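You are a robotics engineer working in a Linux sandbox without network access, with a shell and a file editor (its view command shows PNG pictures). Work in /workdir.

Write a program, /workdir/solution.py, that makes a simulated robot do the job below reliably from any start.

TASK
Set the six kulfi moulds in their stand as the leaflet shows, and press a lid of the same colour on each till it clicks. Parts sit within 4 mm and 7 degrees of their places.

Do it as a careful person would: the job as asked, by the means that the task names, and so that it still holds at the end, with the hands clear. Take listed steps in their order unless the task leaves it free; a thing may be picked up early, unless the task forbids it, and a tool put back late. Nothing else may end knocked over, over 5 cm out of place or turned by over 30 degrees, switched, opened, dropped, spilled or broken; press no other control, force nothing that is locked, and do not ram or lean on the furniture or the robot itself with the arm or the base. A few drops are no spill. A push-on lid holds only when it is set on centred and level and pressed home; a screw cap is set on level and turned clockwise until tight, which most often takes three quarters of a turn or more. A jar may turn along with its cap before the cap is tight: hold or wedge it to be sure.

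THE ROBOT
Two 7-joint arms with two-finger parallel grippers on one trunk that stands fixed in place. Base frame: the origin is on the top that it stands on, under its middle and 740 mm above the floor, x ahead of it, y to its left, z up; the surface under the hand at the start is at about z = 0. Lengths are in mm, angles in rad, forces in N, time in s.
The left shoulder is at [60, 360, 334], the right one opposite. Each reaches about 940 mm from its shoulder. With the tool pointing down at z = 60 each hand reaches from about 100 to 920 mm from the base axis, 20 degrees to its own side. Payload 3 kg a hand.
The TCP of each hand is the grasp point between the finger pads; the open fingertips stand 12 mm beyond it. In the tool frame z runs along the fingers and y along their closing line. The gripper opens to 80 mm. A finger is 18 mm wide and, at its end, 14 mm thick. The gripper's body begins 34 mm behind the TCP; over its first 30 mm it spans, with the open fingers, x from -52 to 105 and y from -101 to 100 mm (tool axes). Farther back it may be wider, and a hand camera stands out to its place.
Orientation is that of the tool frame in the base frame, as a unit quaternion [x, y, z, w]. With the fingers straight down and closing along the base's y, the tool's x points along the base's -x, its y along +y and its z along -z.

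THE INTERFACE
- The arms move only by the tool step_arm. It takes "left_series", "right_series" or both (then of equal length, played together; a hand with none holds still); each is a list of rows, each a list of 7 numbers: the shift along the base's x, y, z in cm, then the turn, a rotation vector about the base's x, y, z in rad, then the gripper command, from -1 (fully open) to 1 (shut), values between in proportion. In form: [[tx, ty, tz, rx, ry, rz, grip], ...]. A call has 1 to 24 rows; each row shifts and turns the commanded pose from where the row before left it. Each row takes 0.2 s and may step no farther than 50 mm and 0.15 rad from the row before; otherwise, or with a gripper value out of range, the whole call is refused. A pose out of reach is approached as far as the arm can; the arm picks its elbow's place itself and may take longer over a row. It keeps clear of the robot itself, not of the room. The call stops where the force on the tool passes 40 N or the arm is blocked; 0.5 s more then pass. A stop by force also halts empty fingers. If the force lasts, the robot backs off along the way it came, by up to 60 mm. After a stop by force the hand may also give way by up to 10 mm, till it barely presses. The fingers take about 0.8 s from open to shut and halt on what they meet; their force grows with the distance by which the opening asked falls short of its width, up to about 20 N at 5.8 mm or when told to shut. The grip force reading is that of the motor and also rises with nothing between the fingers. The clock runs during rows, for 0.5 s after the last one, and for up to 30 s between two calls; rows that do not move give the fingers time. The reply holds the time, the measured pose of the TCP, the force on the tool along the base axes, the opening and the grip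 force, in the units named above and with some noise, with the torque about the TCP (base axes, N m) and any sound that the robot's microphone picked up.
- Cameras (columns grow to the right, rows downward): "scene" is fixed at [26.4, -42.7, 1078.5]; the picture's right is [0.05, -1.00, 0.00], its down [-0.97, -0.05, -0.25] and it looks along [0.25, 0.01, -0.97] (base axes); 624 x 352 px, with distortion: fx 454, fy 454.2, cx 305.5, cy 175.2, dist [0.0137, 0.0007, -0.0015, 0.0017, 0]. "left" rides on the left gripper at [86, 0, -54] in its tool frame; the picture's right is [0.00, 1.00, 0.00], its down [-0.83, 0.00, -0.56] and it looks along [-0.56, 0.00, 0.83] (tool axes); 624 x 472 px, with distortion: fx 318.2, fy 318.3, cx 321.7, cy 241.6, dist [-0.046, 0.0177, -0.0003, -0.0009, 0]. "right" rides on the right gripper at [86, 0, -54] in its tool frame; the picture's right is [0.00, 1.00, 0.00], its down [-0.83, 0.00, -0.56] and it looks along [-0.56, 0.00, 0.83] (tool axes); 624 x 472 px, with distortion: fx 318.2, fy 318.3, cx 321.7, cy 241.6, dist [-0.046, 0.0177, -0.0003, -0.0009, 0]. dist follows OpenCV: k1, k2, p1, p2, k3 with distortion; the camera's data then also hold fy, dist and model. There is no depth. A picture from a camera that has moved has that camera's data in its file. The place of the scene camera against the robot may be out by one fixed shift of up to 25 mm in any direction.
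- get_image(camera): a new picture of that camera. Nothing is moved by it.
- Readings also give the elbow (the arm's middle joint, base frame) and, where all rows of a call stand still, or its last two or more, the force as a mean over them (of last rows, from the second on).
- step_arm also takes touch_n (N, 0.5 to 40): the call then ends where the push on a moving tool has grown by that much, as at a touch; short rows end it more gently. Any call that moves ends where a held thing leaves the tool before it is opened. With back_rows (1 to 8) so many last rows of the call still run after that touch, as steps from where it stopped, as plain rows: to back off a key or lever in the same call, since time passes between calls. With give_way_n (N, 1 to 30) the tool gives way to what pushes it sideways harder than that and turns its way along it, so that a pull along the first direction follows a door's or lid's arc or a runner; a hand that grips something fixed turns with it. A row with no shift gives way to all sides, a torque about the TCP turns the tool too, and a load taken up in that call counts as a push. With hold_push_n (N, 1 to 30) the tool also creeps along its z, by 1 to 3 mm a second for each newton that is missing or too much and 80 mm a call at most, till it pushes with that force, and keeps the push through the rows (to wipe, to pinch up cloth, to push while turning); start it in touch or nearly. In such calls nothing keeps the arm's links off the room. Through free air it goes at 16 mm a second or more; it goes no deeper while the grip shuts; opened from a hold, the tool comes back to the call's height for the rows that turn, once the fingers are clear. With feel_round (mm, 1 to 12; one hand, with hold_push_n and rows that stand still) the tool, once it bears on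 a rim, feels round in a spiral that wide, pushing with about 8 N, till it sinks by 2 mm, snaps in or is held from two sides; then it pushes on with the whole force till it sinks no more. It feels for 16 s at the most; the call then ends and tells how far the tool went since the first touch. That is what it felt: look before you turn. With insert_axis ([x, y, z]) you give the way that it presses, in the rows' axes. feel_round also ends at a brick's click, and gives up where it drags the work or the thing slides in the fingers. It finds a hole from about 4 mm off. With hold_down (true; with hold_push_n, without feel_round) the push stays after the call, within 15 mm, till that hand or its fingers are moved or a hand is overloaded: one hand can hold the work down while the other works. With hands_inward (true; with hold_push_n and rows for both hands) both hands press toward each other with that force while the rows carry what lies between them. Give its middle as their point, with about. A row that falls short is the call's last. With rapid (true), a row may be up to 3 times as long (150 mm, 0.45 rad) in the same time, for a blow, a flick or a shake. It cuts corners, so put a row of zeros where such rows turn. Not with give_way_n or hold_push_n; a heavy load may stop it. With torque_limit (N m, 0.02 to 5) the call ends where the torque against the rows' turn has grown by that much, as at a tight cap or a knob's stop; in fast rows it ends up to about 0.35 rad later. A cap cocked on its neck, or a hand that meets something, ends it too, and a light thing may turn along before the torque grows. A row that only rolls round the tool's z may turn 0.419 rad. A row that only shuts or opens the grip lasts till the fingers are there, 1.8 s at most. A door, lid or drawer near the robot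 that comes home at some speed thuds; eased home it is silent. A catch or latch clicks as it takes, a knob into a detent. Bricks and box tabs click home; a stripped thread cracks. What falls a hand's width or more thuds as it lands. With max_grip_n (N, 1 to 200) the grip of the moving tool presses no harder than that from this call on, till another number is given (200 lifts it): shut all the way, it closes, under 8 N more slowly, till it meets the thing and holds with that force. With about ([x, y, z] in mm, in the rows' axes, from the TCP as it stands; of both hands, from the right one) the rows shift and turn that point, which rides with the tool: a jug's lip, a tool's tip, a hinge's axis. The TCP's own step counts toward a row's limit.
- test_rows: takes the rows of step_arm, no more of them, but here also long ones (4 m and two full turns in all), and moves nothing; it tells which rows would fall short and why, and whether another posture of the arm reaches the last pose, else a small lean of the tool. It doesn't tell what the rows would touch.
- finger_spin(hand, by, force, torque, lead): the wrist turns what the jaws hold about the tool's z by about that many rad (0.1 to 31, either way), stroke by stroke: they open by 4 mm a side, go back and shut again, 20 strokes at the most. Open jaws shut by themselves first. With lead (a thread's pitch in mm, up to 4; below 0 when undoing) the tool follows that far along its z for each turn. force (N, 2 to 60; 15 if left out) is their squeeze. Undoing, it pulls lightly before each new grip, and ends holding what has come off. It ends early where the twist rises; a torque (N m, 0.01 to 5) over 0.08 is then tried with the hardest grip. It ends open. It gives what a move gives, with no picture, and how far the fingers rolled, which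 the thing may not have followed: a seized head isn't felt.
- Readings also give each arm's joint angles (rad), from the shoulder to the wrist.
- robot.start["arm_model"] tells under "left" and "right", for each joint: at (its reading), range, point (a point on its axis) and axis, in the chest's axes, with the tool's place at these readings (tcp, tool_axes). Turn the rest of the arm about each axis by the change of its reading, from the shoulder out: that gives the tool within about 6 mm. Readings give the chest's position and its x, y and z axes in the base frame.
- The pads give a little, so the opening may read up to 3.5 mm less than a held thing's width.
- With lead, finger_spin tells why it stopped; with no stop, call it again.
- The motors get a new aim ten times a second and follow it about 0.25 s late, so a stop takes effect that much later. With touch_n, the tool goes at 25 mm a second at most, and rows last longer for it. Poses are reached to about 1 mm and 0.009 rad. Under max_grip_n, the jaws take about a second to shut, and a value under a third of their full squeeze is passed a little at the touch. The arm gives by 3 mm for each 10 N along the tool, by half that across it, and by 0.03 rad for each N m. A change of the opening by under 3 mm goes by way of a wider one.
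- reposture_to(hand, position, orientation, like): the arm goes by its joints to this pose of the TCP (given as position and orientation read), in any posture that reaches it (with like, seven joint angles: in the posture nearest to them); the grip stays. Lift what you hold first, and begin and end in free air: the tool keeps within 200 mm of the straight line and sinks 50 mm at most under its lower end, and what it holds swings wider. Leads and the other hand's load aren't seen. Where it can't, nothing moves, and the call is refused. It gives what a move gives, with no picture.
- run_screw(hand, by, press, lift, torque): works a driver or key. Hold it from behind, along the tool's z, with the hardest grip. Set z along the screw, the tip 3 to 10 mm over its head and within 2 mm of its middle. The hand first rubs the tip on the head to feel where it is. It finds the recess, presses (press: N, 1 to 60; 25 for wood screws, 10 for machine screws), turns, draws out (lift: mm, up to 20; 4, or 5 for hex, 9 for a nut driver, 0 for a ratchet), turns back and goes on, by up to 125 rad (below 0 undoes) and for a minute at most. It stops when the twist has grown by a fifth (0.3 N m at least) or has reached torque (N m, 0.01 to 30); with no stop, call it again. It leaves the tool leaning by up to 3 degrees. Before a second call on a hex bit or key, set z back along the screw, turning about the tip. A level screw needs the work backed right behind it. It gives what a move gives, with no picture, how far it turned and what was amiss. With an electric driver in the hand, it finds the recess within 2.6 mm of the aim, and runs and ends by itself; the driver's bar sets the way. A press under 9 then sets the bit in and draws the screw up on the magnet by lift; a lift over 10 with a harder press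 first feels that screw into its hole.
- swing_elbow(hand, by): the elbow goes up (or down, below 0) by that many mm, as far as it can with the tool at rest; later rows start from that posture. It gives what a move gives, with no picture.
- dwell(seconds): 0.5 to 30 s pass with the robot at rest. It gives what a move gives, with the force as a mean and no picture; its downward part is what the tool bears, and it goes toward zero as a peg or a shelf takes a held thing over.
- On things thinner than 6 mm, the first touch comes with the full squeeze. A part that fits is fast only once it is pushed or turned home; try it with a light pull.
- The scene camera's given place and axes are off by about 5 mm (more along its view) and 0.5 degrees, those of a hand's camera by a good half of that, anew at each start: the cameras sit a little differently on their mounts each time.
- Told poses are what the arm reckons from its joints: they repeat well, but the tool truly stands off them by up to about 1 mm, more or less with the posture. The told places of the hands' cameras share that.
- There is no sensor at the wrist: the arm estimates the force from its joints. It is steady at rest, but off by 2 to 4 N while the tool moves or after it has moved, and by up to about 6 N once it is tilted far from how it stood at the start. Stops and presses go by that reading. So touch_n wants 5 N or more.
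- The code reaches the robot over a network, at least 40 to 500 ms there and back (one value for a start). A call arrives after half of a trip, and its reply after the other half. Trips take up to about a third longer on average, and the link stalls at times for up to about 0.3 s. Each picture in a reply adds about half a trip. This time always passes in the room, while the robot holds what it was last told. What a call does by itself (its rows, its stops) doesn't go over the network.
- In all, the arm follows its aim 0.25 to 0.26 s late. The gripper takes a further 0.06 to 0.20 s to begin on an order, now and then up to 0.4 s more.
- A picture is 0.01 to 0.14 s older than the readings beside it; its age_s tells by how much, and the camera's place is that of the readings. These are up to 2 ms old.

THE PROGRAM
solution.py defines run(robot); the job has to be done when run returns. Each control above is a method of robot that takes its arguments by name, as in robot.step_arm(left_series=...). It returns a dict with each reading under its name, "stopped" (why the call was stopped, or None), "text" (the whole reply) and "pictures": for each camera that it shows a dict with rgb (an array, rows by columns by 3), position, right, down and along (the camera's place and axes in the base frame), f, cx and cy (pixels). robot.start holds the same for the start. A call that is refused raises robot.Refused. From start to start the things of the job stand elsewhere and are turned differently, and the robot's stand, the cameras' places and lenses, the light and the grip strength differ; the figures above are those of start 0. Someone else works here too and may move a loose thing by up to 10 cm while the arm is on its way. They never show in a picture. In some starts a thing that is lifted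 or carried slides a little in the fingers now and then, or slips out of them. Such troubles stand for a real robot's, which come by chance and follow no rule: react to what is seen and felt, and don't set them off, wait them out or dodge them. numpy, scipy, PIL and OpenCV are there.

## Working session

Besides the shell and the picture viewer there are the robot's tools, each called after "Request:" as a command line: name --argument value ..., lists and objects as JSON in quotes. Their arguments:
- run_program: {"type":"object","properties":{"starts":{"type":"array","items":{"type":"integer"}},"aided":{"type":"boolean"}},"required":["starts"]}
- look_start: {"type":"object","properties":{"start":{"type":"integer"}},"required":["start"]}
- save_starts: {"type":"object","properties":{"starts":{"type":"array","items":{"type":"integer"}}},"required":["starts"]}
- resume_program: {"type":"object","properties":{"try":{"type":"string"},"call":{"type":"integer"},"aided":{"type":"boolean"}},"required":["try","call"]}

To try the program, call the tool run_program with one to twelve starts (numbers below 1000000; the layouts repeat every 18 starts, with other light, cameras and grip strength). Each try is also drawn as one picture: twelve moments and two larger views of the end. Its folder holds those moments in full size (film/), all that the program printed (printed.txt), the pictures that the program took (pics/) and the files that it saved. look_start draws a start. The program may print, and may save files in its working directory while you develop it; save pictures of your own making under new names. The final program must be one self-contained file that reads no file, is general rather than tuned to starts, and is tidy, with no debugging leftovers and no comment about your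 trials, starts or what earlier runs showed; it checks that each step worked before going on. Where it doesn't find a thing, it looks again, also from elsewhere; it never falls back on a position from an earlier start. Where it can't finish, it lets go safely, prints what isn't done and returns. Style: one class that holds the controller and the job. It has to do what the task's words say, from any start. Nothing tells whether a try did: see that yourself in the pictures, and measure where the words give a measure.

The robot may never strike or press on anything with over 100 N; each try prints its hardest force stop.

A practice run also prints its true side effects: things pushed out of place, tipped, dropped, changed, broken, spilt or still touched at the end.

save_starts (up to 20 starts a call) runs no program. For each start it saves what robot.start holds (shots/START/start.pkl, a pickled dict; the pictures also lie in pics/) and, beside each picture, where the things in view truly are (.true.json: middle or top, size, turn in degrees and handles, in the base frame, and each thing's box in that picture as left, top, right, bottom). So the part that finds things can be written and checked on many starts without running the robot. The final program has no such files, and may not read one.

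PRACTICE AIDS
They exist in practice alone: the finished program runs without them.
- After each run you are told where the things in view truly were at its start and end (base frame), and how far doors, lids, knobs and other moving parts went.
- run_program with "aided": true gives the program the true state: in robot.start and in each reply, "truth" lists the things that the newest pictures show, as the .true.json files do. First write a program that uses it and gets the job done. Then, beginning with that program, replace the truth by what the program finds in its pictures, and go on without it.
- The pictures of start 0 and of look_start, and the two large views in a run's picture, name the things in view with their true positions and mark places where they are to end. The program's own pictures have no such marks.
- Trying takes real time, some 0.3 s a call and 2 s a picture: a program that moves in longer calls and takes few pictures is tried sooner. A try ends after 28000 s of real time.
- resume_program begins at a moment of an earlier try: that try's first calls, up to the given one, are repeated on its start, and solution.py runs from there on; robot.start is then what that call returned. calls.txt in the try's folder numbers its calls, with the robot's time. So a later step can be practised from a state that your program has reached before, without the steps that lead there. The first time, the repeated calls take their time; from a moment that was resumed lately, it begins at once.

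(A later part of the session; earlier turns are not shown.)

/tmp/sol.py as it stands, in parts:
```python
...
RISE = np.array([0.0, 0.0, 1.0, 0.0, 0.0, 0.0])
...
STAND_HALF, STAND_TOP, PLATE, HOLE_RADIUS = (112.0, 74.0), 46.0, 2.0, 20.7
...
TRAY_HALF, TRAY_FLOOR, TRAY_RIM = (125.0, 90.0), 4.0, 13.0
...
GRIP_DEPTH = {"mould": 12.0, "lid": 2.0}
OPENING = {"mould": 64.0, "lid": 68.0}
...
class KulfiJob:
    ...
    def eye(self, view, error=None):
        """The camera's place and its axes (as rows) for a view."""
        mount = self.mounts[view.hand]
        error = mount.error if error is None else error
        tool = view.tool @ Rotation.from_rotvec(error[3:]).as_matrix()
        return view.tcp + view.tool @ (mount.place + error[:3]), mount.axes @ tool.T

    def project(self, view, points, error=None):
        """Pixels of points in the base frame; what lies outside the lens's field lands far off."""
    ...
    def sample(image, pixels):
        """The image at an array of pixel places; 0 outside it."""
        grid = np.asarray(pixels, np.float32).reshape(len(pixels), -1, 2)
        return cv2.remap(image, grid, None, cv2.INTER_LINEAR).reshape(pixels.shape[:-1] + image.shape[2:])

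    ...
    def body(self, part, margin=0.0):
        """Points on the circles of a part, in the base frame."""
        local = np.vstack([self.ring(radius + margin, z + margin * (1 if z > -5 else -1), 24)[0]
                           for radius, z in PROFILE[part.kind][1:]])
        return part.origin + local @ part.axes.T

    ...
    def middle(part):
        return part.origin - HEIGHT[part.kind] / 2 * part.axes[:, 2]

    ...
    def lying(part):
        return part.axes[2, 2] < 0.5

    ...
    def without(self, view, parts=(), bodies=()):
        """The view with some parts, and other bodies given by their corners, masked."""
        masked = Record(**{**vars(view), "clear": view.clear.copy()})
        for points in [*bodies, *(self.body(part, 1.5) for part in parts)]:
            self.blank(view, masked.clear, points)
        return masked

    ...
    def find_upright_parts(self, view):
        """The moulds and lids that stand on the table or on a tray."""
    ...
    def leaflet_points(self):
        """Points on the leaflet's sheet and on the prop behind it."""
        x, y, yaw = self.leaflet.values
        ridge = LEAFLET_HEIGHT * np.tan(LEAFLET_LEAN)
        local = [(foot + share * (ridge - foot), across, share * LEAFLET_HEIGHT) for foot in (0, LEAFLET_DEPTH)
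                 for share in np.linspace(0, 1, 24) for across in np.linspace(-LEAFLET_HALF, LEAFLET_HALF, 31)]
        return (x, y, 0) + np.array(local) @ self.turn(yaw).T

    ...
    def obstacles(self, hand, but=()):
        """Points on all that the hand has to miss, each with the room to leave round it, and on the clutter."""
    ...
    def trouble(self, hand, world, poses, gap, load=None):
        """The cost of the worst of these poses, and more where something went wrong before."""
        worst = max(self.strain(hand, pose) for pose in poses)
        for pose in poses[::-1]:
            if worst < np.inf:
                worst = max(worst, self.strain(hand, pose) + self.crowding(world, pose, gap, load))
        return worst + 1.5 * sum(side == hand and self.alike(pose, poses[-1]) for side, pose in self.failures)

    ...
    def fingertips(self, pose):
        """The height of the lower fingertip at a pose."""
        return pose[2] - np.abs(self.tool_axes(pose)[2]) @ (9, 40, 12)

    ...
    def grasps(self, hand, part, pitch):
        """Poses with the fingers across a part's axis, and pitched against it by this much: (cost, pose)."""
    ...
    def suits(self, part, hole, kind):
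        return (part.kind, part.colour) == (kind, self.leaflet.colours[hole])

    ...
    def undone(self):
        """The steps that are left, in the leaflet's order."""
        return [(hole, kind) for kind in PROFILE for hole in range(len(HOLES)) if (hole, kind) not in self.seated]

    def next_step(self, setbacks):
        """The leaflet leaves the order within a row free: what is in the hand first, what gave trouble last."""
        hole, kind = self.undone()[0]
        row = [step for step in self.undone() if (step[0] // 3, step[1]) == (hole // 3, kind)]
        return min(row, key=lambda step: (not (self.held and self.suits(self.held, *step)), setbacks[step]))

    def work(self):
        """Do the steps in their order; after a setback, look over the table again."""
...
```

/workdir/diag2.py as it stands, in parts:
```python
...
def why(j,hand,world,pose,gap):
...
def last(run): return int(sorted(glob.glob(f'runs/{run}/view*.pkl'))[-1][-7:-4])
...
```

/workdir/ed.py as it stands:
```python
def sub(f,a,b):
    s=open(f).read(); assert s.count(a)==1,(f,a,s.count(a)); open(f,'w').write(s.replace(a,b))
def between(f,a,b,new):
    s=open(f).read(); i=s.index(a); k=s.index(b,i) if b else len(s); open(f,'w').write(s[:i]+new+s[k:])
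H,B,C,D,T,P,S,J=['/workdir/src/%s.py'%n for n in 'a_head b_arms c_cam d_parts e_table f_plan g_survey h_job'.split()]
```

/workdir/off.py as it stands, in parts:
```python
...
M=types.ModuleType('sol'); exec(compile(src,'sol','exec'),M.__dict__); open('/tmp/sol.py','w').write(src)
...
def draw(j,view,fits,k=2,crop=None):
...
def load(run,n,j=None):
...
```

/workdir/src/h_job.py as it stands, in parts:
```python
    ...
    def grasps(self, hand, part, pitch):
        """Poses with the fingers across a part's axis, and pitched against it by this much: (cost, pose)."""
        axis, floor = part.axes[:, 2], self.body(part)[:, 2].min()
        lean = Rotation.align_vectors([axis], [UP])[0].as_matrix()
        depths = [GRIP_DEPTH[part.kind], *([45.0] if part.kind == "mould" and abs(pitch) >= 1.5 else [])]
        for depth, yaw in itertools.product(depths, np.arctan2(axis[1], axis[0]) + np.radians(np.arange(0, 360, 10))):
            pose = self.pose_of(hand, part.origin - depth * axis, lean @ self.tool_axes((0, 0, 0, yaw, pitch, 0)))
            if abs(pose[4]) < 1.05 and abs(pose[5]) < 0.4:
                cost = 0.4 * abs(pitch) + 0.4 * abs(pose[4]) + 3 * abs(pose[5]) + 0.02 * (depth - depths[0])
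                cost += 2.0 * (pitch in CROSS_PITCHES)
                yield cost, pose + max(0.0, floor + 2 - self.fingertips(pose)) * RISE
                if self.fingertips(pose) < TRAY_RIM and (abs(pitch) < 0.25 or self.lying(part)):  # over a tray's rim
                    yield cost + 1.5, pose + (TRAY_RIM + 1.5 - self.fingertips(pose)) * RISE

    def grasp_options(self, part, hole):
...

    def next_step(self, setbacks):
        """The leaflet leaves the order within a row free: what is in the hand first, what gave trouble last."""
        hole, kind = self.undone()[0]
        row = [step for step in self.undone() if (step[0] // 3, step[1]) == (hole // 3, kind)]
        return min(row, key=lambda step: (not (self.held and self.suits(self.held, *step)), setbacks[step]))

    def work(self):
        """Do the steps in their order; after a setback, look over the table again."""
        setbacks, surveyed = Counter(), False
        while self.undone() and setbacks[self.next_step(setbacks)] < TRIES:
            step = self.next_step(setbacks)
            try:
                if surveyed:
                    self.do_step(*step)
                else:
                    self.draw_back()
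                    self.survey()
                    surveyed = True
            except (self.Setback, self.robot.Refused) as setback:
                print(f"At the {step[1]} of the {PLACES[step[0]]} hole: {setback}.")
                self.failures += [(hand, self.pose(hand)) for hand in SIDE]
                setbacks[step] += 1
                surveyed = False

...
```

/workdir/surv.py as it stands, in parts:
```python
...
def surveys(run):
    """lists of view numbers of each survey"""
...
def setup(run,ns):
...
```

Request:
run_program --starts '[1,2,5,9,13,16]' --aided true

```text
start 1: the program ran to its end; ended at 929 s after 462 calls; force stops 0; side effects: none; picture: runs/015_start1/film.png
truly, at the start (base frame, mm): kulfi stand middle [389.0, 16.0, 23.0], turned -91.0 degrees; yellow kulfi mould middle [215.0, 383.0, 39.0], turned -100.0 degrees; green kulfi mould middle [370.0, 325.0, 43.0], turned 19.0 degrees; pink kulfi mould middle [211.0, 99.0, 39.0], turned 57.0 degrees; pink kulfi mould middle [216.0, 246.0, 39.0], turned 11.0 degrees; green kulfi mould middle [405.0, 219.0, 43.0], turned -54.0 degrees; yellow kulfi mould middle [501.0, 288.0, 39.0], turned 1.0 degrees; yellow mould lid middle [402.0, -357.0, 12.0], turned 90.0 degrees; green mould lid middle [225.0, -312.0, 8.0], turned -80.0 degrees; pink mould lid middle [213.0, -102.0, 8.0], turned -23.0 degrees; pink mould lid middle [575.0, -278.0, 8.0], turned 108.0 degrees; green mould lid middle [382.0, -254.0, 12.0], turned 157.0 degrees; yellow mould lid middle [222.0, -185.0, 8.0], turned 162.0 degrees; kulfi leaflet middle [583.0, 28.0, 133.0], turned -88.0 degrees; yellow dishcloth middle [490.0, 556.0, 18.0], its own corners [[447.0, 566.0, 6.0], [490.0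, 481.0, 1.0], [544.0, 589.0, 6.0], [499.0, 669.0, 2.0]], 25% lying open; small black tray middle [360.0, 275.0, 7.0], turned -90.0 degrees
truly, at the end (base frame, mm): kulfi stand middle [389.0, 16.0, 23.0], turned -91.0 degrees; yellow kulfi mould middle [351.0, -56.0, 46.0], turned 86.0 degrees; green kulfi mould middle [353.0, 17.0, 46.0], turned 170.0 degrees; pink kulfi mould middle [424.0, -55.0, 46.0], turned -36.0 degrees; pink kulfi mould middle [354.0, 89.0, 46.0], turned -174.0 degrees; green kulfi mould middle [423.0, 16.0, 46.0], turned -48.0 degrees; yellow kulfi mould middle [424.0, 88.0, 46.0], turned 15.0 degrees; yellow mould lid middle [351.0, -56.0, 82.0], turned 109.0 degrees; green mould lid middle [353.0, 17.0, 82.0], turned 65.0 degrees; pink mould lid middle [424.0, -55.0, 82.0], turned 70.0 degrees; pink mould lid middle [354.0, 89.0, 82.0], turned 62.0 degrees; green mould lid middle [423.0, 16.0, 82.0], turned -77.0 degrees; yellow mould lid middle [424.0, 88.0, 82.0], turned -159.0 degrees; teal t-shirt middle [369.0, -568.0, 32.0], its own corners (two of the hem, then the upper outer ends) [[365.0, -489.0, 1.0], [373.0, -561.0, 1.0], [271.0, -617.0, 1.0], [446.0, -513.0, 1.0]], the middle of its top edge [347.0, -652.0, 5.0], 20% lying open; red checked cloth middle [302.0, 570.0, 24.0], its own corners [[383.0, 573.0, 1.0], [331.0, 473.0, 1.0], [215.0, 457.0, 18.0], [347.0, 616.0, 1.0]], 21% lying open; yellow dishcloth middle [490.0, 556.0, 18.0], its own corners [[447.0, 566.0, 6.0], [490.0, 481.0, 1.0], [544.0, 589.0, 6.0], [499.0, 669.0, 2.0]], 25% lying open
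At the mould of the back right hole: the left hand didn't arrive: stopped in row 5 (left hand): the held thing left the tool; the commanded pose is now the measured one.
At the mould of the front left hole: the left hand didn't arrive: dropped for practice.
At the lid of the back right hole: the right hand didn't arrive: dropped for practice.
At the lid of the back left hole: the right hand didn't arrive: dropped for practice.
At the lid of the front right hole: the right hand didn't arrive: dropped for practice.
At the lid of the front left hole: the right hand didn't arrive: dropped for practice.
All six moulds are in the stand with their lids on.
real 1485 {'step_arm': 851.6, 'get_image': 212.94, 'test_rows': 178.68, 'reposture_to': 13.47} cpu 190 views 128

start 2: the program ran to its end; ended at 907 s after 420 calls; force stops 0; side effects: none; picture: runs/015_start2/film.png
truly, at the start (base frame, mm): kulfi stand middle [365.0, -44.0, 23.0], turned -85.0 degrees; yellow kulfi mould middle [388.0, 252.0, 43.0], turned -127.0 degrees; green kulfi mould middle [498.0, 334.0, 39.0], turned 55.0 degrees; pink kulfi mould middle [204.0, 5.0, 39.0], turned -76.0 degrees; pink kulfi mould middle [320.0, 146.0, 43.0], turned -89.0 degrees; green kulfi mould middle [499.0, 207.0, 39.0], turned 88.0 degrees; yellow kulfi mould middle [318.0, 304.0, 43.0], turned 90.0 degrees; yellow mould lid middle [388.0, -420.0, 12.0], turned 14.0 degrees; green mould lid middle [311.0, -378.0, 12.0], turned 75.0 degrees; pink mould lid middle [521.0, -314.0, 8.0], turned 168.0 degrees; pink mould lid middle [409.0, -228.0, 12.0], turned 107.0 degrees; green mould lid middle [212.0, -354.0, 8.0], turned 166.0 degrees; yellow mould lid middle [195.0, -139.0, 8.0],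 turned 8.0 degrees; kulfi leaflet middle [652.0, -40.0, 133.0], turned -93.0 degrees; small grey tray middle [360.0, -325.0, 7.0], turned -90.0 degrees; stone mortar middle [700.0, -490.0, 45.0], turned -90.0 degrees
truly, at the end (base frame, mm): kulfi stand middle [365.0, -44.0, 23.0], turned -85.0 degrees; yellow kulfi mould middle [394.0, 31.0, 46.0], turned 9.0 degrees; green kulfi mould middle [330.0, -47.0, 46.0], turned -27.0 degrees; pink kulfi mould middle [407.0, -112.0, 46.0], turned -80.0 degrees; pink kulfi mould middle [323.0, 25.0, 46.0], turned -148.0 degrees; green kulfi mould middle [400.0, -40.0, 46.0], turned 24.0 degrees; yellow kulfi mould middle [341.0, 66.0, 65.0], turned 51.0 degrees; yellow mould lid middle [388.0, -420.0, 12.0], turned 14.0 degrees; green mould lid middle [311.0, -378.0, 12.0], turned 75.0 degrees; pink mould lid middle [521.0, -314.0, 8.0], turned 168.0 degrees; pink mould lid middle [409.0, -228.0, 12.0], turned 107.0 degrees; green mould lid middle [212.0, -354.0, 8.0], turned 166.0 degrees; yellow mould lid middle [195.0, -139.0, 8.0], turned 8.0 degrees; red checked cloth middle [301.0, 520.0, 24.0], its own corners [[383.0, 523.0, 1.0], [331.0, 423.0, 1.0], [215.0, 407.0, 18.0], [347.0, 566.0, 1.0]], 21% lying open; yellow dishcloth middle [490.0, 506.0, 18.0], its own corners [[447.0, 516.0, 6.0], [490.0, 431.0, 1.0], [544.0, 539.0, 6.0], [499.0, 619.0, 2.0]], 25% lying open; small grey tray middle [360.0, -325.0, 7.0], turned -90.0 degrees
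At the mould of the back middle hole: the left hand didn't arrive: dropped for practice.
At the mould of the back left hole: the left hand didn't arrive: dropped for practice.
At the mould of the front right hole: the left hand didn't arrive: dropped for practice.
At the mould of the front middle hole: the left hand didn't arrive: dropped for practice.
At the mould of the front right hole: no loose yellow mould is within reach.
At the mould of the front middle hole: the fingers didn't shut on the green mould as they should.
At the mould of the front right hole: the left hand didn't arrive: out of reach.
At the mould of the front right hole: no loose yellow mould is within reach.
At the mould of the front right hole: no loose yellow mould is within reach.
At the mould of the front right hole: no loose yellow mould is within reach.
At the mould of the front right hole: no loose yellow mould is within reach.
Not done: the mould of the front right hole, the lid of the back right hole, the lid of the back middle hole, the lid of the back left hole, the lid of the front right hole, the lid of the front middle hole, the lid of the front left hole.
real 1379 {'step_arm': 724.44, 'get_image': 215.49, 'test_rows': 166.7, 'reposture_to': 3.02} cpu 246 views 128

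start 5: the program ran to its end; ended at 1071 s after 565 calls; force stops 2, the hardest at 40 N; side effects: none; picture: runs/015_start5/film.png
truly, at the start (base frame, mm): kulfi stand middle [374.0, -117.0, 23.0], turned -87.0 degrees; yellow kulfi mould middle [247.0, -14.0, 39.0], turned 155.0 degrees; green kulfi mould middle [388.0, 154.0, 43.0], turned -136.0 degrees; pink kulfi mould middle [213.0, 104.0, 39.0], turned -12.0 degrees; pink kulfi mould middle [503.0, 236.0, 39.0], turned -109.0 degrees; green kulfi mould middle [222.0, 195.0, 39.0], turned -24.0 degrees; yellow kulfi mould middle [319.0, 254.0, 43.0], turned 90.0 degrees; yellow mould lid middle [419.0, -312.0, 12.0], turned -180.0 degrees; green mould lid middle [212.0, -226.0, 8.0], turned -162.0 degrees; pink mould lid middle [588.0, -435.0, 8.0], turned 73.0 degrees; pink mould lid middle [213.0, -512.0, 8.0], turned 156.0 degrees; green mould lid middle [215.0, -319.0, 8.0], turned 103.0 degrees; yellow mould lid middle [312.0, -423.0, 12.0], turned -105.0 degrees; kulfi leaflet middle [635.0, -88.0, 133.0], turned -84.0 degrees; small grey tray middle [360.0, -375.0, 7.0], turned -90.0 degrees; stone mortar middle [700.0, -540.0, 45.0], turned -90.0 degrees
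truly, at the end (base frame, mm): kulfi stand middle [374.0, -117.0, 23.0], turned -87.0 degrees; yellow kulfi mould middle [406.0, -43.0, 46.0], turned 87.0 degrees; green kulfi mould middle [543.0, 183.0, 19.0], turned 86.0 degrees; pink kulfi mould middle [412.0, -187.0, 46.0], turned 1.0 degrees; pink kulfi mould middle [516.0, 136.0, 19.0], turned -99.0 degrees; green kulfi mould middle [410.0, -116.0, 46.0], turned 2.0 degrees; yellow kulfi mould middle [341.0, -190.0, 46.0], turned -34.0 degrees; yellow mould lid middle [419.0, -312.0, 12.0], turned -180.0 degrees; green mould lid middle [212.0, -226.0, 8.0], turned -162.0 degrees; pink mould lid middle [588.0, -435.0, 8.0], turned 73.0 degrees; pink mould lid middle [213.0, -512.0, 8.0], turned 156.0 degrees; green mould lid middle [215.0, -319.0, 8.0], turned 103.0 degrees; yellow mould lid middle [312.0, -423.0, 12.0], turned -105.0 degrees; red checked cloth middle [301.0, 470.0, 24.0], its own corners [[383.0, 473.0, 1.0], [331.0, 373.0, 1.0], [215.0, 357.0, 18.0], [347.0, 516.0, 1.0]], 21% lying open; yellow dishcloth middle [490.0, 456.0, 18.0], its own corners [[447.0, 466.0, 6.0], [490.0, 381.0, 1.0], [544.0, 489.0, 6.0], [499.0, 569.0, 2.0]], 25% lying open; small grey tray middle [360.0, -375.0, 7.0], turned -90.0 degrees
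At the mould of the back right hole: the left hand didn't arrive: dropped for practice.
At the mould of the back middle hole: the left hand didn't arrive: dropped for practice.
At the mould of the back middle hole: the left hand didn't arrive: stopped in row 3 (left hand): the held thing left the tool; the commanded pose is now the measured one.
At the mould of the back middle hole: the left hand didn't arrive: stopped in row 3 (left hand): the held thing left the tool; the commanded pose is now the measured one.
At the mould of the front middle hole: no loose green mould is within reach.
At the mould of the front left hole: the left hand didn't arrive: dropped for practice.
At the mould of the front middle hole: the fingers didn't shut on the green mould as they should.
At the mould of the front left hole: the fingers didn't shut on the pink mould as they should.
At the mould of the front middle hole: the fingers didn't shut on the green mould as they should.
At the mould of the front left hole: the left hand didn't arrive: out of reach.
At the mould of the front middle hole: the fingers didn't shut on the green mould as they should.
At the mould of the front left hole: the fingers didn't shut on the pink mould as they should.
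At the mould of the front middle hole: no loose green mould is to be seen.
At the mould of the front left hole: no loose pink mould is within reach.
At the mould of the front middle hole: no loose green mould is to be seen.
At the mould of the front left hole: no loose pink mould is within reach.
At the mould of the front middle hole: the fingers didn't shut on the green mould as they should.
At the mould of the front left hole: no loose pink mould is within reach.
Not done: the mould of the front middle hole, the mould of the front left hole, the lid of the back right hole, the lid of the back middle hole, the lid of the back left hole, the lid of the front right hole, the lid of the front middle hole, the lid of the front left hole.
real 1749 {'step_arm': 808.22, 'get_image': 262.24, 'test_rows': 250.39, 'reposture_to': 9.58} cpu 373 views 184

start 9: the program ran to its end; ended at 1287 s after 652 calls; force stops 0; side effects: none; picture: runs/015_start9/film.png
truly, at the start (base frame, mm): kulfi stand middle [257.0, 108.0, 23.0], turned -80.0 degrees; yellow kulfi mould middle [486.0, 24.0, 39.0], turned -66.0 degrees; green kulfi mould middle [225.0, 474.0, 39.0], turned -35.0 degrees; pink kulfi mould middle [416.0, 179.0, 39.0], turned -7.0 degrees; pink kulfi mould middle [435.0, 410.0, 43.0], turned 93.0 degrees; green kulfi mould middle [363.0, 391.0, 43.0], turned 31.0 degrees; yellow kulfi mould middle [348.0, 486.0, 43.0], turned 93.0 degrees; yellow mould lid middle [549.0, -354.0, 8.0], turned 77.0 degrees; green mould lid middle [217.0, -189.0, 8.0], turned -76.0 degrees; pink mould lid middle [567.0, -239.0, 8.0], turned 125.0 degrees; pink mould lid middle [413.0, -84.0, 12.0], turned -55.0 degrees; green mould lid middle [237.0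, -102.0, 8.0], turned -11.0 degrees; yellow mould lid middle [215.0, -325.0, 8.0], turned 10.0 degrees; kulfi leaflet middle [641.0, 103.0, 133.0], turned -93.0 degrees; small grey tray middle [360.0, -175.0, 7.0], turned -90.0 degrees; stone mortar middle [700.0, -340.0, 45.0], turned -90.0 degrees
truly, at the end (base frame, mm): kulfi stand middle [257.0, 108.0, 23.0], turned -80.0 degrees; yellow kulfi mould middle [280.0, 185.0, 46.0], turned 22.0 degrees; green kulfi mould middle [221.0, 102.0, 46.0], turned -37.0 degrees; pink kulfi mould middle [305.0, 45.0, 46.0], turned -98.0 degrees; green kulfi mould middle [292.0, 114.0, 46.0], turned 4.0 degrees; yellow kulfi mould middle [234.0, 31.0, 46.0], turned 10.0 degrees; yellow mould lid middle [234.0, 31.0, 82.0], turned 143.0 degrees; green mould lid middle [221.0, 102.0, 82.0], turned -64.0 degrees; pink mould lid middle [208.0, 172.0, 82.0], turned -130.0 degrees; pink mould lid middle [305.0, 45.0, 82.0], turned 3.0 degrees; green mould lid middle [292.0, 114.0, 82.0], turned 142.0 degrees; yellow mould lid middle [280.0, 185.0, 82.0], turned -104.0 degrees; teal t-shirt middle [369.0, -468.0, 32.0], its own corners (two of the hem, then the upper outer ends) [[365.0, -389.0, 1.0], [373.0, -461.0, 1.0], [271.0, -517.0, 1.0], [446.0, -413.0, 1.0]], the middle of its top edge [347.0, -552.0, 5.0], 20% lying open; small black tray middle [393.0, 408.0, 7.0], turned -87.0 degrees; lid middle [690.0, -490.0, 126.0], turned -90.0 degrees; red checked cloth middle [302.0, 670.0, 24.0], its own corners [[383.0, 673.0, 1.0], [331.0, 573.0, 1.0], [215.0, 557.0, 18.0], [347.0, 716.0, 1.0]], 21% lying open
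At the mould of the back right hole: the left hand didn't arrive: dropped for practice.
At the mould of the front middle hole: the left hand didn't arrive: dropped for practice.
At the mould of the front left hole: the left hand didn't arrive: stopped in row 5 (left hand): the held thing left the tool; the commanded pose is now the measured one.
At the mould of the front middle hole: no loose green mould is to be seen.
At the lid of the back left hole: the right hand didn't arrive: dropped for practice.
At the lid of the front right hole: the right hand didn't arrive: dropped for practice.
At the lid of the front middle hole: the right hand didn't arrive: dropped for practice.
At the lid of the front middle hole: the green lid isn't where it was.
At the lid of the front middle hole: the green lid isn't where it was.
At the lid of the front middle hole: the green lid sits oddly in the fingers.
At the lid of the front middle hole: the green lid sits oddly in the fingers.
All six moulds are in the stand with their lids on.
real 2137 {'step_arm': 1159.76, 'get_image': 308.29, 'test_rows': 282.49, 'reposture_to': 57.65} cpu 298 views 189

start 13: the program ran to its end; ended at 1193 s after 619 calls; force stops 0; side effects: none; picture: runs/015_start13/film.png
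truly, at the start (base frame, mm): kulfi stand middle [358.0, -7.0, 23.0], turned -95.0 degrees; yellow kulfi mould middle [181.0, 77.0, 39.0], turned 110.0 degrees; green kulfi mould middle [401.0, 354.0, 43.0], turned 90.0 degrees; pink kulfi mould middle [316.0, 221.0, 43.0], turned -149.0 degrees; pink kulfi mould middle [401.0, 275.0, 43.0], turned 90.0 degrees; green kulfi mould middle [504.0, 326.0, 39.0], turned 28.0 degrees; yellow mould lid middle [567.0, -428.0, 8.0], turned 104.0 degrees; green mould lid middle [214.0, -145.0, 8.0], turned 57.0 degrees; pink mould lid middle [228.0, -319.0, 8.0], turned -101.0 degrees; pink mould lid middle [413.0, -183.0, 12.0], turned 139.0 degrees; green mould lid middle [234.0, -412.0, 8.0], turned 34.0 degrees; yellow mould lid middle [366.0, -270.0, 12.0], turned 118.0 degrees; kulfi leaflet middle [660.0, -9.0, 133.0], turned -88.0 degrees; stone mortar middle [700.0, -440.0, 45.0], turned -90.0 degrees; small grey tray middle [360.0, -275.0, 7.0], turned -90.0 degrees; lid middle [690.0, -590.0, 126.0], turned -90.0 degrees
truly, at the end (base frame, mm): kulfi stand middle [358.0, -7.0, 23.0], turned -95.0 degrees; yellow kulfi mould middle [401.0, 61.0, 46.0], turned 117.0 degrees; green kulfi mould middle [322.0, -2.0, 46.0], turned 23.0 degrees; pink kulfi mould middle [388.0, -81.0, 46.0], turned -132.0 degrees; pink kulfi mould middle [330.0, 69.0, 46.0], turned 162.0 degrees; green kulfi mould middle [395.0, -9.0, 46.0], turned -58.0 degrees; yellow kulfi mould middle [315.0, -75.0, 46.0], turned 37.0 degrees; yellow mould lid middle [315.0, -75.0, 82.0], turned 152.0 degrees; green mould lid middle [395.0, -9.0, 82.0], turned -1.0 degrees; pink mould lid middle [330.0, 69.0, 82.0], turned 28.0 degrees;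 pink mould lid middle [388.0, -81.0, 82.0], turned 54.0 degrees; green mould lid middle [322.0, -2.0, 82.0], turned 138.0 degrees; yellow mould lid middle [401.0, 61.0, 82.0], turned 119.0 degrees; teal t-shirt middle [369.0, -568.0, 32.0], its own corners (two of the hem, then the upper outer ends) [[365.0, -489.0, 1.0], [373.0, -561.0, 1.0], [271.0, -617.0, 1.0], [446.0, -513.0, 1.0]], the middle of its top edge [347.0, -652.0, 5.0], 20% lying open; red checked cloth middle [302.0, 570.0, 24.0], its own corners [[383.0, 573.0, 1.0], [331.0, 473.0, 1.0], [215.0, 457.0, 18.0], [347.0, 616.0, 1.0]], 21% lying open; yellow dishcloth middle [490.0, 556.0, 18.0], its own corners [[447.0, 566.0, 6.0], [490.0, 481.0, 1.0], [544.0, 589.0, 6.0], [499.0, 669.0, 2.0]], 25% lying open
At the mould of the back right hole: the left hand didn't arrive: dropped for practice.
At the mould of the back middle hole: the left hand didn't arrive: dropped for practice.
At the mould of the back left hole: the mould won't go into its place.
At the mould of the front right hole: the left hand didn't arrive: dropped for practice.
At the mould of the front middle hole: the mould won't go into its place.
At the mould of the front left hole: the left hand didn't arrive: dropped for practice.
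At the lid of the back right hole: the right hand didn't arrive: dropped for practice.
All six moulds are in the stand with their lids on.
real 2018 {'step_arm': 1103.81, 'get_image': 251.39, 'test_rows': 306.11, 'reposture_to': 13.19} cpu 307 views 166

start 16: the program ran to its end; ended at 550 s after 342 calls; force stops 0; side effects: none; picture: runs/015_start16/film.png
truly, at the start (base frame, mm): kulfi stand middle [284.0, 89.0, 23.0], turned 149.0 degrees; yellow kulfi mould middle [492.0, 397.0, 39.0], turned 98.0 degrees; green kulfi mould middle [407.0, 421.0, 43.0], turned -47.0 degrees; pink kulfi mould middle [464.0, 169.0, 39.0], turned -25.0 degrees; pink kulfi mould middle [344.0, 319.0, 43.0], turned 83.0 degrees; green kulfi mould middle [222.0, 486.0, 39.0], turned -114.0 degrees; yellow kulfi mould middle [318.0, 441.0, 43.0], turned 128.0 degrees; yellow mould lid middle [372.0, -253.0, 12.0], turned 166.0 degrees; green mould lid middle [385.0, -164.0, 12.0], turned 84.0 degrees; pink mould lid middle [440.0, -331.0, 8.0], turned -5.0 degrees; pink mould lid middle [402.0, -93.0, 12.0], turned 90.0 degrees; green mould lid middle [516.0, -235.0, 8.0], turned -83.0 degrees; yellow mould lid middle [229.0, -326.0, 8.0], turned 45.0 degrees; kulfi leaflet middle [619.0, 127.0, 133.0], turned -94.0 degrees; stone mortar middle [700.0, -340.0, 45.0], turned -90.0 degrees; lid middle [690.0, -490.0, 126.0], turned -90.0 degrees
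truly, at the end (base frame, mm): kulfi stand middle [284.0, 89.0, 23.0], turned 149.0 degrees; yellow kulfi mould middle [326.0, 22.0, 46.0], turned -133.0 degrees; green kulfi mould middle [302.0, 121.0, 46.0], turned -90.0 degrees; pink kulfi mould middle [363.0, 83.0, 46.0], turned -48.0 degrees; pink kulfi mould middle [204.0, 96.0, 46.0], turned -8.0 degrees; green kulfi mould middle [217.0, 278.0, 19.0], turned 166.0 degrees; yellow kulfi mould middle [241.0, 158.0, 46.0], turned 140.0 degrees; yellow mould lid middle [372.0, -253.0, 12.0], turned 166.0 degrees; green mould lid middle [385.0, -164.0, 12.0], turned 84.0 degrees; pink mould lid middle [440.0, -331.0, 8.0], turned -5.0 degrees; pink mould lid middle [402.0, -93.0, 12.0], turned 90.0 degrees; green mould lid middle [516.0, -235.0, 8.0], turned -83.0 degrees; yellow mould lid middle [229.0, -326.0, 8.0], turned 45.0 degrees; teal t-shirt middle [369.0, -468.0, 32.0], its own corners (two of the hem, then the upper outer ends) [[365.0, -389.0, 1.0], [373.0, -461.0, 1.0], [271.0, -517.0, 1.0], [446.0, -413.0, 1.0]], the middle of its top edge [347.0, -552.0, 5.0], 20% lying open; small black tray middle [360.0, 375.0, 7.0], turned -90.0 degrees; red checked cloth middle [302.0, 670.0, 24.0], its own corners [[383.0, 673.0, 1.0], [331.0, 573.0, 1.0], [215.0, 557.0, 18.0], [347.0, 716.0, 1.0]], 21% lying open
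At the mould of the front right hole: the left hand didn't arrive: dropped for practice.
At the mould of the front middle hole: the left hand didn't arrive: dropped for practice.
At the mould of the front middle hole: no loose green mould is within reach.
At the mould of the front middle hole: no loose green mould is within reach.
At the mould of the front middle hole: no loose green mould is within reach.
At the mould of the front middle hole: no loose green mould is within reach.
At the mould of the front middle hole: no loose green mould is within reach.
At the mould of the front middle hole: no loose green mould is within reach.
Not done: the mould of the front middle hole, the lid of the back right hole, the lid of the back middle hole, the lid of the back left hole, the lid of the front right hole, the lid of the front middle hole, the lid of the front left hole.
real 964 {'step_arm': 461.44, 'get_image': 146.64, 'test_rows': 172.49, 'reposture_to': 3.65} cpu 160 views 98
```

```bash
cd /workdir && grep -n -B1 "limit at 40" runs/015_start5/log.txt | cut -c1-200; echo; grep -n -A1 "send.*touch_n': 9" runs/015_start5/log.txt >/dev/null; awk '/==== step/{s=$0} /fetchsight/{f=$0} /truth.*tilt/{t=$0} /send [a-z]* 1 /{ if ($0 ~ /gap (3[0-9]|2[0-9]|4[6-9]|5[0-4]|[0-9]\.)/ && prev ~ /sight/) {print t; print f; print $0} } {prev=$0}' runs/015_start5/log.txt | cut -c1-170 | tail -16; echo; awk '/==== step \(2, .mould/{c++} c==1' runs/015_start13/log.txt | awk '/draw_back/{exit} /hold|put_down|send [a-z]* 1 /' | cut -c1-130 | head -24
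```

```text
1372-[ 551.3]     fetchsight mould green [518.82 193.65  19.26   0.     0.  ] [553.85 176.73  22.07] sup 0.63 score 0.63 seen 0.98
1373:[ 552.8] send left 1 {} [515.6  196.8   46.1   -0.49  -0.09  -0.34] F [-1.6, -1.3, 3.1] gap 0.0  stopped in row 1 (left hand): the force on the tool passed its limit at 40 N (the readings are fro
--
2150-[ 797.7]     fetchsight mould pink [514.26 136.13  19.49   0.    -0.  ] [550.2  121.52  23.4 ] sup 0.68 score 0.68 seen 1.00
2151:[ 799.1] send right 1 {} [508.9  139.8   44.4   -0.36  -0.21   0.37] F [-0.2, 0.1, 1.9] gap 21.0  stopped in row 1 (right hand): the force on the tool passed its limit at 40 N (the readings are f

[ 552.8] send left 1 {} [515.6  196.8   46.1   -0.49  -0.09  -0.34] F [-1.6, -1.3, 3.1] gap 0.0  stopped in row 1 (left hand): the force on the tool passed its limit at 4
[ 607.2]     truth pink kulfi mould [510.0, 139.0, 19.0] [-12.0, 50.0] tilt 85
[ 607.2]     fetchsight mould pink [511.56 138.17  19.34   0.    -0.  ] [547.25 122.79  22.54] sup 0.76 score 0.76 seen 1.00
[ 608.9] send left 1 {} [506.4  139.8   46.9   -0.37  -0.3    0.35] F [-1.1, -4.5, 11.6] gap 0.0  
[ 664.5]     truth pink kulfi mould [522.0, 158.0, 19.0] [-16.0, 53.0] tilt 85
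[ 664.5]     fetchsight mould green [529.99 216.86  19.31  -0.    -0.  ] [568.62 212.38  22.19] sup 0.77 score 0.77 seen 1.00
[ 665.8] send left 1 {} [524.9  218.6   48.    -0.15  -0.31  -0.35] F [-3.5, -1.1, 28.1] gap 0.0  
[ 730.5]     truth pink kulfi mould [522.0, 158.0, 19.0] [-16.0, 53.0] tilt 85
[ 730.5]     fetchsight mould green [534.03 206.52  18.5   -0.    -0.  ] [572.61 201.88  21.86] sup 0.79 score 0.79 seen 1.00
[ 732.2] send left 1 {} [527.5  207.2   40.2   -3.3    0.28   0.35] F [-1.1, -0.2, 2.2] gap 0.0  
[ 797.7]     truth pink kulfi mould [514.0, 137.0, 19.0] [-15.0, 53.0] tilt 83
[ 797.7]     fetchsight mould pink [514.26 136.13  19.49   0.    -0.  ] [550.2  121.52  23.4 ] sup 0.68 score 0.68 seen 1.00
[ 799.1] send right 1 {} [508.9  139.8   44.4   -0.36  -0.21   0.37] F [-0.2, 0.1, 1.9] gap 21.0  stopped in row 1 (right hand): the force on the tool passed its limit at
[1029.1]     truth pink kulfi mould [525.0, 156.0, 19.0] [-11.0, 49.0] tilt 85
[1029.1]     fetchsight mould green [540.08 196.22  19.27   0.     0.  ] [578.65 191.22  22.17] sup 0.73 score 0.73 seen 1.00
[1030.9] send left 1 {} [536.   198.2   46.9   -0.16  -0.03  -0.35] F [-2.3, -0.2, 16.5] gap 0.0  

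[ 203.1] send left 1 {} [181.5   76.9   65.4   -0.35   0.5   -0.01] F [1.2, -1.8, -0.4] gap 43.4  
[ 204.8] put_down
[ 213.4]     hold [-0.22 -0.06 13.26  0.5  -0.  ] True
[ 221.6] send left 1 {} [500.5  -60.2   65.3   -2.34   0.5   -0.  ] F [3.0, -0.4, 0.0] gap 54.6  
[ 245.0] send right 1 {} [502.2  -59.4   66.1    2.44   0.5   -0.  ] F [-2.3, 0.1, -1.4] gap 43.4  
[ 246.6] put_down
[ 256.1]     hold [ 1.11  0.07 12.24  0.51  0.  ] True
[ 264.7] send right 1 {} [ 338.9  -200.1    70.1     0.35    0.5     0.  ] F [0.1, -0.8, -0.2] gap 54.3  
[ 280.1] send right 1 {} [ 339.7 -199.9   69.7   -0.7    0.8   -0. ] F [-1.0, -1.5, 0.2] gap 44.2  
[ 281.8] put_down
[ 297.2]     hold [ 0.57 -0.07 12.37  0.8   0.  ] True
[ 305.1] send right 1 {} [ 390.9  -339.8    69.7     0.59    0.81    0.  ] F [0.4, -2.2, -1.6] gap 55.2  
[ 317.7] send right 1 {} [ 391.   -340.3    70.2     0.35    0.8    -0.  ] F [0.2, -1.4, -1.3] gap 44.2  
[ 319.4] put_down
[ 334.8]     hold [ 0.29 -0.09 11.95  0.8  -0.  ] True
[ 342.6] send right 1 {} [ 391.   -340.4    70.1     0.58    0.8     0.  ] F [1.6, -0.5, -2.4] gap 55.2  
[ 355.6] send right 1 {} [ 390.7  -340.4    69.7     0.35    0.8    -0.  ] F [1.2, -2.0, -0.5] gap 43.4  
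[ 357.3] put_down
[ 375.5]     hold [ 0.48 -0.19 12.43  0.8  -0.  ] True
[ 383.4] send right 1 {} [ 390.6  -340.3    69.7     0.58    0.8     0.  ] F [1.1, -1.9, -0.7] gap 54.6  
```

```bash
cd /workdir && cat > diag3.py <<'EOF'
from diag2 import *
ims=[]
for run in sys.argv[1:]:
    n=last(run); j,v=load(run,n)
    for part in j.parts:
        if part.axes[2,2]>.999: continue
        print(run,part.kind,part.colour,part.origin,part.axes[:,2],'low',j.body(part)[:,2].min().round())
        for hand in M.SIDE:
            w=j.obstacles(hand,but=[part]); o=[]
            for p in sorted(M.PITCHES+M.CROSS_PITCHES):
                s=''.join(why(j,hand,w,g,M.OPENING[part.kind]) for _,g in j.grasps(hand,part,p))
                if s: o.append('%.2f:'%p+''.join(sorted(set(s))))
            print(hand,' '.join(o))
        best=None
        for k in range(n-7,n+1):
            _,v=load(run,k,j); d=np.linalg.norm(j.eye(v)[0]-part.origin); p=j.project(v,part.origin)
            if 100<p[0]<520 and 60<p[1]<300 and (best is None or d<best[0]): best=(d,v,p)
        if best: ims.append(draw(j,best[1],[part],2,(best[2],85)))
cv2.imwrite('v/a.png',np.hstack(ims))
EOF
python diag3.py 015_start2 015_start5 015_start16; grep "not in reach" runs/015_start16/log.txt | tail -3 | cut -c1-400
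```

```text
015_start2 mould yellow [369.84  39.49  66.61] [ 0.75 -0.66  0.1 ] low 43.0
left -1.75:Hf -1.50:Hf -1.25:Hf -1.00:H -0.70:H -0.45:H 0.50:H_ 0.65:H 0.80:H 1.00:H 1.15:H 1.30:Hf 1.50:Hf 1.75:Hf
right -1.75:Hf -1.50:Hf -1.25:Hf -1.00:H -0.70:H -0.45:H 0.50:H_ 0.65:H 0.80:H 1.00:H 1.15:H 1.30:Hf 1.50:Hf 1.75:Hf
015_start5 mould green [578.65 191.22  22.17] [ 0.99 -0.13  0.07] low -0.0
left -1.75:1Hf -1.50:3H -1.25:H -1.00:H -0.70:H_ -0.45:H_ 0.50:_ 0.65:_ 0.80:_ 1.00:H 1.15:H 1.30:H 1.50:3H 1.75:1Hf
right -1.75:1Hf -1.50:HS -1.25:HS -1.00:HS -0.70:S -0.45:S 0.50:S 0.65:S 0.80:S 1.00:HS 1.15:HS 1.30:HS 1.50:HS 1.75:1Hf
015_start5 mould pink [563.31 141.63  17.49] [ 0.94 -0.35  0.01] low -5.0
left -1.75:BHf -1.50:BH -1.25:H -1.00:H_ -0.70:H_ 0.65:_ 0.80:_ 1.00:H_ 1.15:H 1.30:H 1.50:Hf 1.75:CHf
right -1.75:BHf -1.50:BH -1.25:HS -1.00:HS_ -0.70:HS_ 0.65:S_ 0.80:S_ 1.00:HS_ 1.15:HS 1.30:HS 1.50:Hf 1.75:CHf
015_start16 mould green [208.37 235.68  35.54] [-0.3  -0.94  0.18] low 5.0
left -1.75:S -1.50:S -1.25:S -1.00:HS -0.70:HS -0.45:H_ 0.35:S_ 0.50:S_ 0.65:S_ 0.80:HS 1.00:HS 1.15:S 1.30:S 1.50:S 1.75:S
right -1.75:89H -1.50:89BH -1.25:BH -1.00:BH -0.70:HS -0.45:S 0.35:S 0.50:S 0.65:S 0.80:H 1.00:CH 1.15:9H 1.30:9H 1.50:CH 1.75:89H
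[ 529.9] not in reach right [[218.169747351907, 283.0723311235548, 200.0, 4.316223725323316, -0.03779412510548408, -0.3471714891480002], [218.169747351907, 283.0723311235548, 165.0, 4.316223725323316, -0.03779412510548408, -0.3471714891480002], [218.169747351907, 283.0723311235548, 39.705361981523914, 4.316223725323316, -0.03779412510548408, -0.3471714891480002]]
[ 529.9] not in reach right [[218.169747351907, 283.0723311235548, 165.0, 4.335331621409039, -0.03285587423653613, -0.1736149518894956], [218.169747351907, 283.0723311235548, 33.51418999054358, 4.335331621409039, -0.03285587423653613, -0.1736149518894956]]
[ 529.9] not in reach right [[218.169747351907, 283.0723311235548, 200.0, 4.335331621409039, -0.03285587423653613, -0.1736149518894956], [218.169747351907, 283.0723311235548, 165.0, 4.335331621409039, -0.03285587423653613, -0.1736149518894956], [218.169747351907, 283.0723311235548, 33.51418999054358, 4.335331621409039, -0.03285587423653613, -0.1736149518894956]]
```

View /workdir/v/a.png

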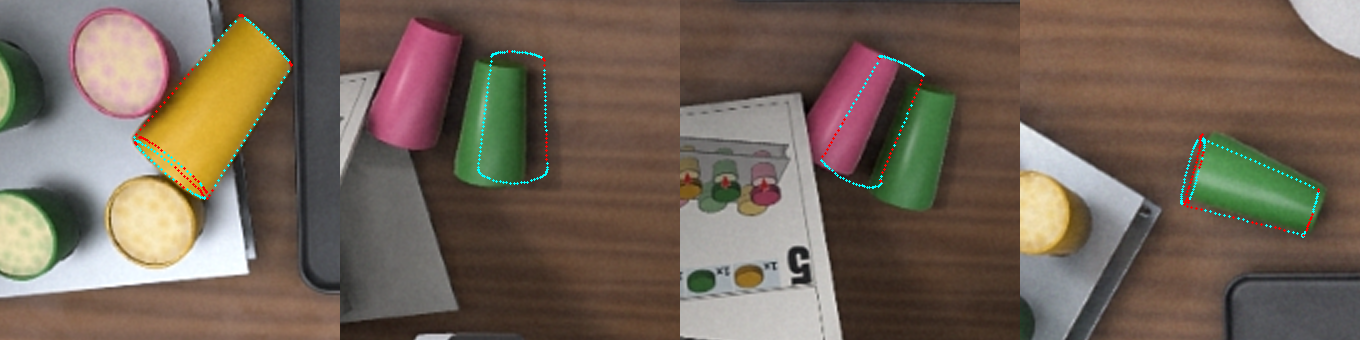

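```bash
cd /workdir && for r in runs/014_* runs/015_* runs/010_* runs/007*; do awk -v r=$r '/held thing left/{print r, substr($0,1,90); w=1} w&&/ survey /{n=split($0,a,"array\\(\\["); s=$0; gsub(/\[array\(\[ ?[0-9-]+\.[0-9]+,.*/,"",s); m=""; while (match(s,/\(.(mould|lid)., .[a-z]+., \[[0-9, -]+\], array[^)]*\)/)) {m=m substr(s,RSTART,RLENGTH); s=substr(s,RSTART+RLENGTH)}; print "     tilted:", m; w=0}' $r/log.txt; done | cut -c1-250; n=$(grep -n "\[ 317.7\] send right 1 " runs/015_start13/log.txt | cut -d: -f1); sed -n "$((n-8)),$((n+6))p" runs/015_start13/log.txt | cut -c1-260; grep " survey " runs/015_start13/log.txt | sed -n 3p | cut -c1-600
```

```text
runs/014_start0 [ 644.4] send left 16 {} [409.3  342.    93.2    1.37  -0.03  -0.18] F [-0.8, -0.3, -0.3] 
     tilted: 
runs/014_start14 [ 152.0] send left 5 {} [498.9 202.7 164.7  -0.7   0.   -0. ] F [-0.6, -2.3, -1.7] gap 0.0
     tilted: ('mould', 'yellow', [536, 266, 20], array([ 0.53,  0.85, -0.01])
runs/015_start1 [  97.2] send left 5 {} [211.5   99.3  165.    -1.05   0.19   0.  ] F [-1.5, -2.1, -0.8] g
     tilted: 
runs/015_start5 [ 278.0] send left 7 {} [511.2  156.2   66.    -0.97  -0.04   0.35] F [-0.8, -1.2, 0.4] ga
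     tilted: ('mould', 'green', [529, 155, 20], array([ 0.57, -0.82,  0.08])
runs/015_start5 [ 341.1] send left 6 {} [521.2  164.7   67.7   -0.93  -0.02   0.35] F [-2.8, -1.4, -0.1] g
     tilted: ('mould', 'green', [539, 161, 18], array([ 0.62, -0.78,  0.03])
runs/015_start9 [ 347.3] send left 5 {} [435.2  410.2  164.8    0.17   0.35   0.  ] F [-1.7, -0.1, -2.6] g
     tilted: 
runs/010_start5 [ 474.0] send right 27 {} [ 234.6  -381.7   121.9    -0.32    0.65   -0.01] F [0.3, 1.5, -
     tilted: 
runs/010_start9 [ 336.9] send left 13 {} [569.2  489.8  165.3    0.24   0.    -0.  ] F [-0.7, 0.9, -1.1] g
     tilted: 
runs/007_start0 [ 259.9] send left 5 {} [342.3  342.   165.    -0.77   0.4   -0.  ] F [-1.1, 1.7, 0.4] gap
     tilted: 
runs/007_start0 [ 351.5] send left 5 {} [402.3  275.1  165.3   -0.24   0.     0.01] F [-3.2, 0.6, 0.3] gap
     tilted: 
runs/007_start0 [ 415.2] send left 5 {} [388.6  267.4  165.4   -2.37  -0.2   -0.  ] F [-1.3, 1.1, -2.2] ga
     tilted: 
[ 310.6]     fetchsight mould yellow [ 390.97 -339.25   42.33    0.     -0.  ] [ 390.82 -340.16   81.32] sup 0.91 score 0.91 seen 1.00
[ 310.6]     sight mould yellow [ 390.82 -340.07   81.46]  sup 0.92 score 0.92 seen 1.00
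[ 315.5] send right 6 {'touch_n': 9} [ 391.1  -340.3    70.1     0.35    0.8    -0.  ] F [0.5, -1.2, -1.6] gap 64.1  
[ 315.5] look 45 right
[ 315.5]     truth yellow kulfi mould [391.0, -340.0, 43.0] [4.0, 82.0] tilt 0
[ 315.5]     fetchsight mould yellow [ 391.89 -339.33   42.66    0.01   -0.02] [ 391.13 -339.76   81.65] sup 0.72 score 0.72 seen 0.88
[ 315.5]     fetchsight mould yellow [ 392.   -339.29   42.61    0.     -0.  ] [ 391.12 -339.77   81.6 ] sup 0.72 score 0.72 seen 0.88
[ 315.5]     sight mould yellow [ 391.18 -339.74   81.59]  sup 0.69 score 0.69 seen 0.88
[ 317.7] send right 1 {} [ 391.   -340.3    70.2     0.35    0.8    -0.  ] F [0.2, -1.4, -1.3] gap 44.2  
[ 319.4] send right 5 {} [ 390.3  -340.2   164.8     0.35    0.8    -0.  ] F [1.3, -2.5, -1.7] gap 44.2  
[ 319.4] put_down
[ 334.8] send right 3 {} [ 390.1  -339.8   174.5     0.58    0.8     0.  ] F [0.9, -1.9, -2.8] gap 44.2  
[ 334.8] look 46 right
[ 334.8]     truth yellow kulfi mould [390.0, -340.0, 147.0] [108.0, 187.0] tilt 0
[ 334.8]     hold [ 0.29 -0.09 11.95  0.8  -0.  ] True
[ 173.9] survey 53 [('mould', 'green', [503, 324, 78]), ('mould', 'pink', [401, 274, 82]), ('mould', 'green', [401, 354, 82]), ('mould', 'yellow', [215, 312, 78]), ('lid', 'pink', [228, -319, 16]), ('lid', 'green', [214, -145, 16]), ('lid', 'green', [234, -412, 16]), ('lid', 'yellow', [365, -269, 20]), ('lid', 'pink', [413, -184, 20]), ('mould', 'yellow', [181, 77, 78]), ('lid', 'yellow', [565, -428, 16]), ('lid', 'yellow', [485, 508, 16]), ('mould', 'pink', [356, 52, 124])] [array([ 359.14, -275.29,   13.14,   -1.57]), array([359.89, 274.67,  13.52,  -1.57])] [array([ 1.49,  1.47, -2.66,  0.5
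```

```bash
cd /workdir && python - <<'EOF'
from ed import *
sub(J,'''                yield cost, pose + max(0.0, floor + 2 - self.fingertips(pose)) * RISE
                if self.fingertips(pose) < TRAY_RIM and (abs(pitch) < 0.25 or self.lying(part)):  # over a tray's rim
                    yield cost + 1.5, pose + (TRAY_RIM + 1.5 - self.fingertips(pose)) * RISE
''','''                over_floor, over_rim = (z - self.fingertips(pose) for z in (floor + 2, TRAY_RIM + 1.5))
                if over_floor < leeway:
                    yield cost, pose + max(0.0, over_floor) * RISE
                if 0 < over_rim < leeway and (abs(pitch) < 0.25 or self.lying(part)):
                    yield cost + 1.5, pose + over_rim * RISE
''')
sub(J,'''        depths = [GRIP_DEPTH''','''        leeway = 7.0 if self.lying(part) else 14.0  # by which the fingers may stay higher, to miss a tray's rim
        depths = [GRIP_DEPTH''')
between(J,'''    def next_step(self''','''    def work(self)''','''    def next_step(self, setbacks):
        """Within a row the order is free: first what is in the hand or has landed on the stand, last what gave trouble."""
        def rank(step):
            on_stand = any(self.suits(part, *step) and self.middle(part)[2] > STAND_TOP + 4 for part in self.parts)
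            return not (self.held and self.suits(self.held, *step)), setbacks[step], not on_stand

        hole, kind = self.undone()[0]
        return min((step for step in self.undone() if (step[0] // 3, step[1]) == (hole // 3, kind)), key=rank)

''')
EOF
cat > t47.py <<'EOF'
from surv import *
import sys
for run in sys.argv[1:]:
    ss=surveys(run)
    for ns in ss[:3]:
        j,V,T=setup(run,ns)
        if j.leaflet is None: j.leaflet=load(run,20)[0].leaflet
        V=[j.without(v,j.seated.values(),[j.leaflet_points()]) for v in V]
        good=[];bad=[]
        for v in V:
            for p in j.find_upright_parts(v):
                if p.score<(.5 if p.kind=='lid' else .4): continue
                halo=cv2.convexHull(j.project(v,j.body(p,7.)).astype(np.float32))[:,0]
                h=round(float(j.sample(v.colours[p.colour],halo).mean()),2)
                ok=any(p.colour in t['name'] and ('lid' in t['name'])==(p.kind=='lid') and 'mould' in t['name'] and np.hypot(*(p.origin[:2]-t['centre'][:2]))<10 for t in T)
                (good if ok else bad).append((h,round(float(p.score),2),p.kind[0],p.colour[0],*p.origin[:2].round().astype(int).tolist()))
        print(run,len(good),sorted(good)[-1:],[b for b in bad if abs(b[-1])>440],flush=True)
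EOF
(python t47.py 015_start13 012_start0 015_start1 > /tmp/o1 2>&1 &  python t47.py 015_start2 015_start5 014_start3 > /tmp/o2 2>&1; wait); cat /tmp/o1 /tmp/o2 | cut -c1-300
```

```text
015_start13 45 [(0.0, 0.9, 'm', 'p', 315, 221)] [(0.31, 0.46, 'm', 'y', 467, 494)]
015_start13 39 [(0.0, 0.93, 'm', 'p', 401, 275)] []
015_start13 44 [(0.0, 0.93, 'm', 'p', 401, 275)] [(0.02, 0.5, 'l', 'y', 482, 506), (0.3, 0.53, 'l', 'y', 485, 508)]
012_start0 49 [(0.0, 0.99, 'l', 'p', 364, -432)] [(0.22, 0.7, 'l', 'y', 522, 449), (0.31, 0.41, 'm', 'y', 467, 495)]
012_start0 42 [(0.03, 0.64, 'l', 'y', 571, -347)] []
012_start0 43 [(0.0, 0.92, 'm', 'p', 401, 275)] [(0.19, 0.73, 'l', 'y', 519, 441), (0.13, 0.51, 'l', 'y', 484, 508)]
015_start1 45 [(0.0, 0.93, 'm', 'g', 370, 328)] [(0.31, 0.4, 'm', 'y', 467, 494)]
015_start1 40 [(0.0, 0.93, 'm', 'g', 370, 326)] []
015_start1 25 [(0.0, 0.85, 'l', 'y', 402, -357)] [(0.07, 0.54, 'l', 'y', 483, 507), (0.2, 0.59, 'l', 'y', 485, 508)]
015_start2 48 [(0.0, 0.95, 'm', 'p', 319, 146)] []
015_start2 48 [(0.11, 0.65, 'l', 'p', 408, -231)] [(0.31, 0.43, 'm', 'y', 469, 447)]
015_start2 42 [(0.0, 0.89, 'm', 'p', 320, 146)] [(0.33, 0.45, 'm', 'y', 469, 445)]
015_start5 40 [(0.0, 0.92, 'm', 'g', 388, 154)] []
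015_start5 37 [(0.01, 0.42, 'm', 'p', 369, -109)] []
015_start5 37 [(0.0, 0.91, 'l', 'g', 215, -319)] []
014_start3 54 [(0.0, 0.94, 'm', 'p', 321, 131)] []
014_start3 44 [(0.0, 0.94, 'm', 'p', 383, 249)] [(0.31, 0.43, 'm', 'y', 470, 448)]
014_start3 43 [(0.0, 0.9, 'm', 'p', 383, 251)] [(0.33, 0.41, 'm', 'y', 470, 445)]
```

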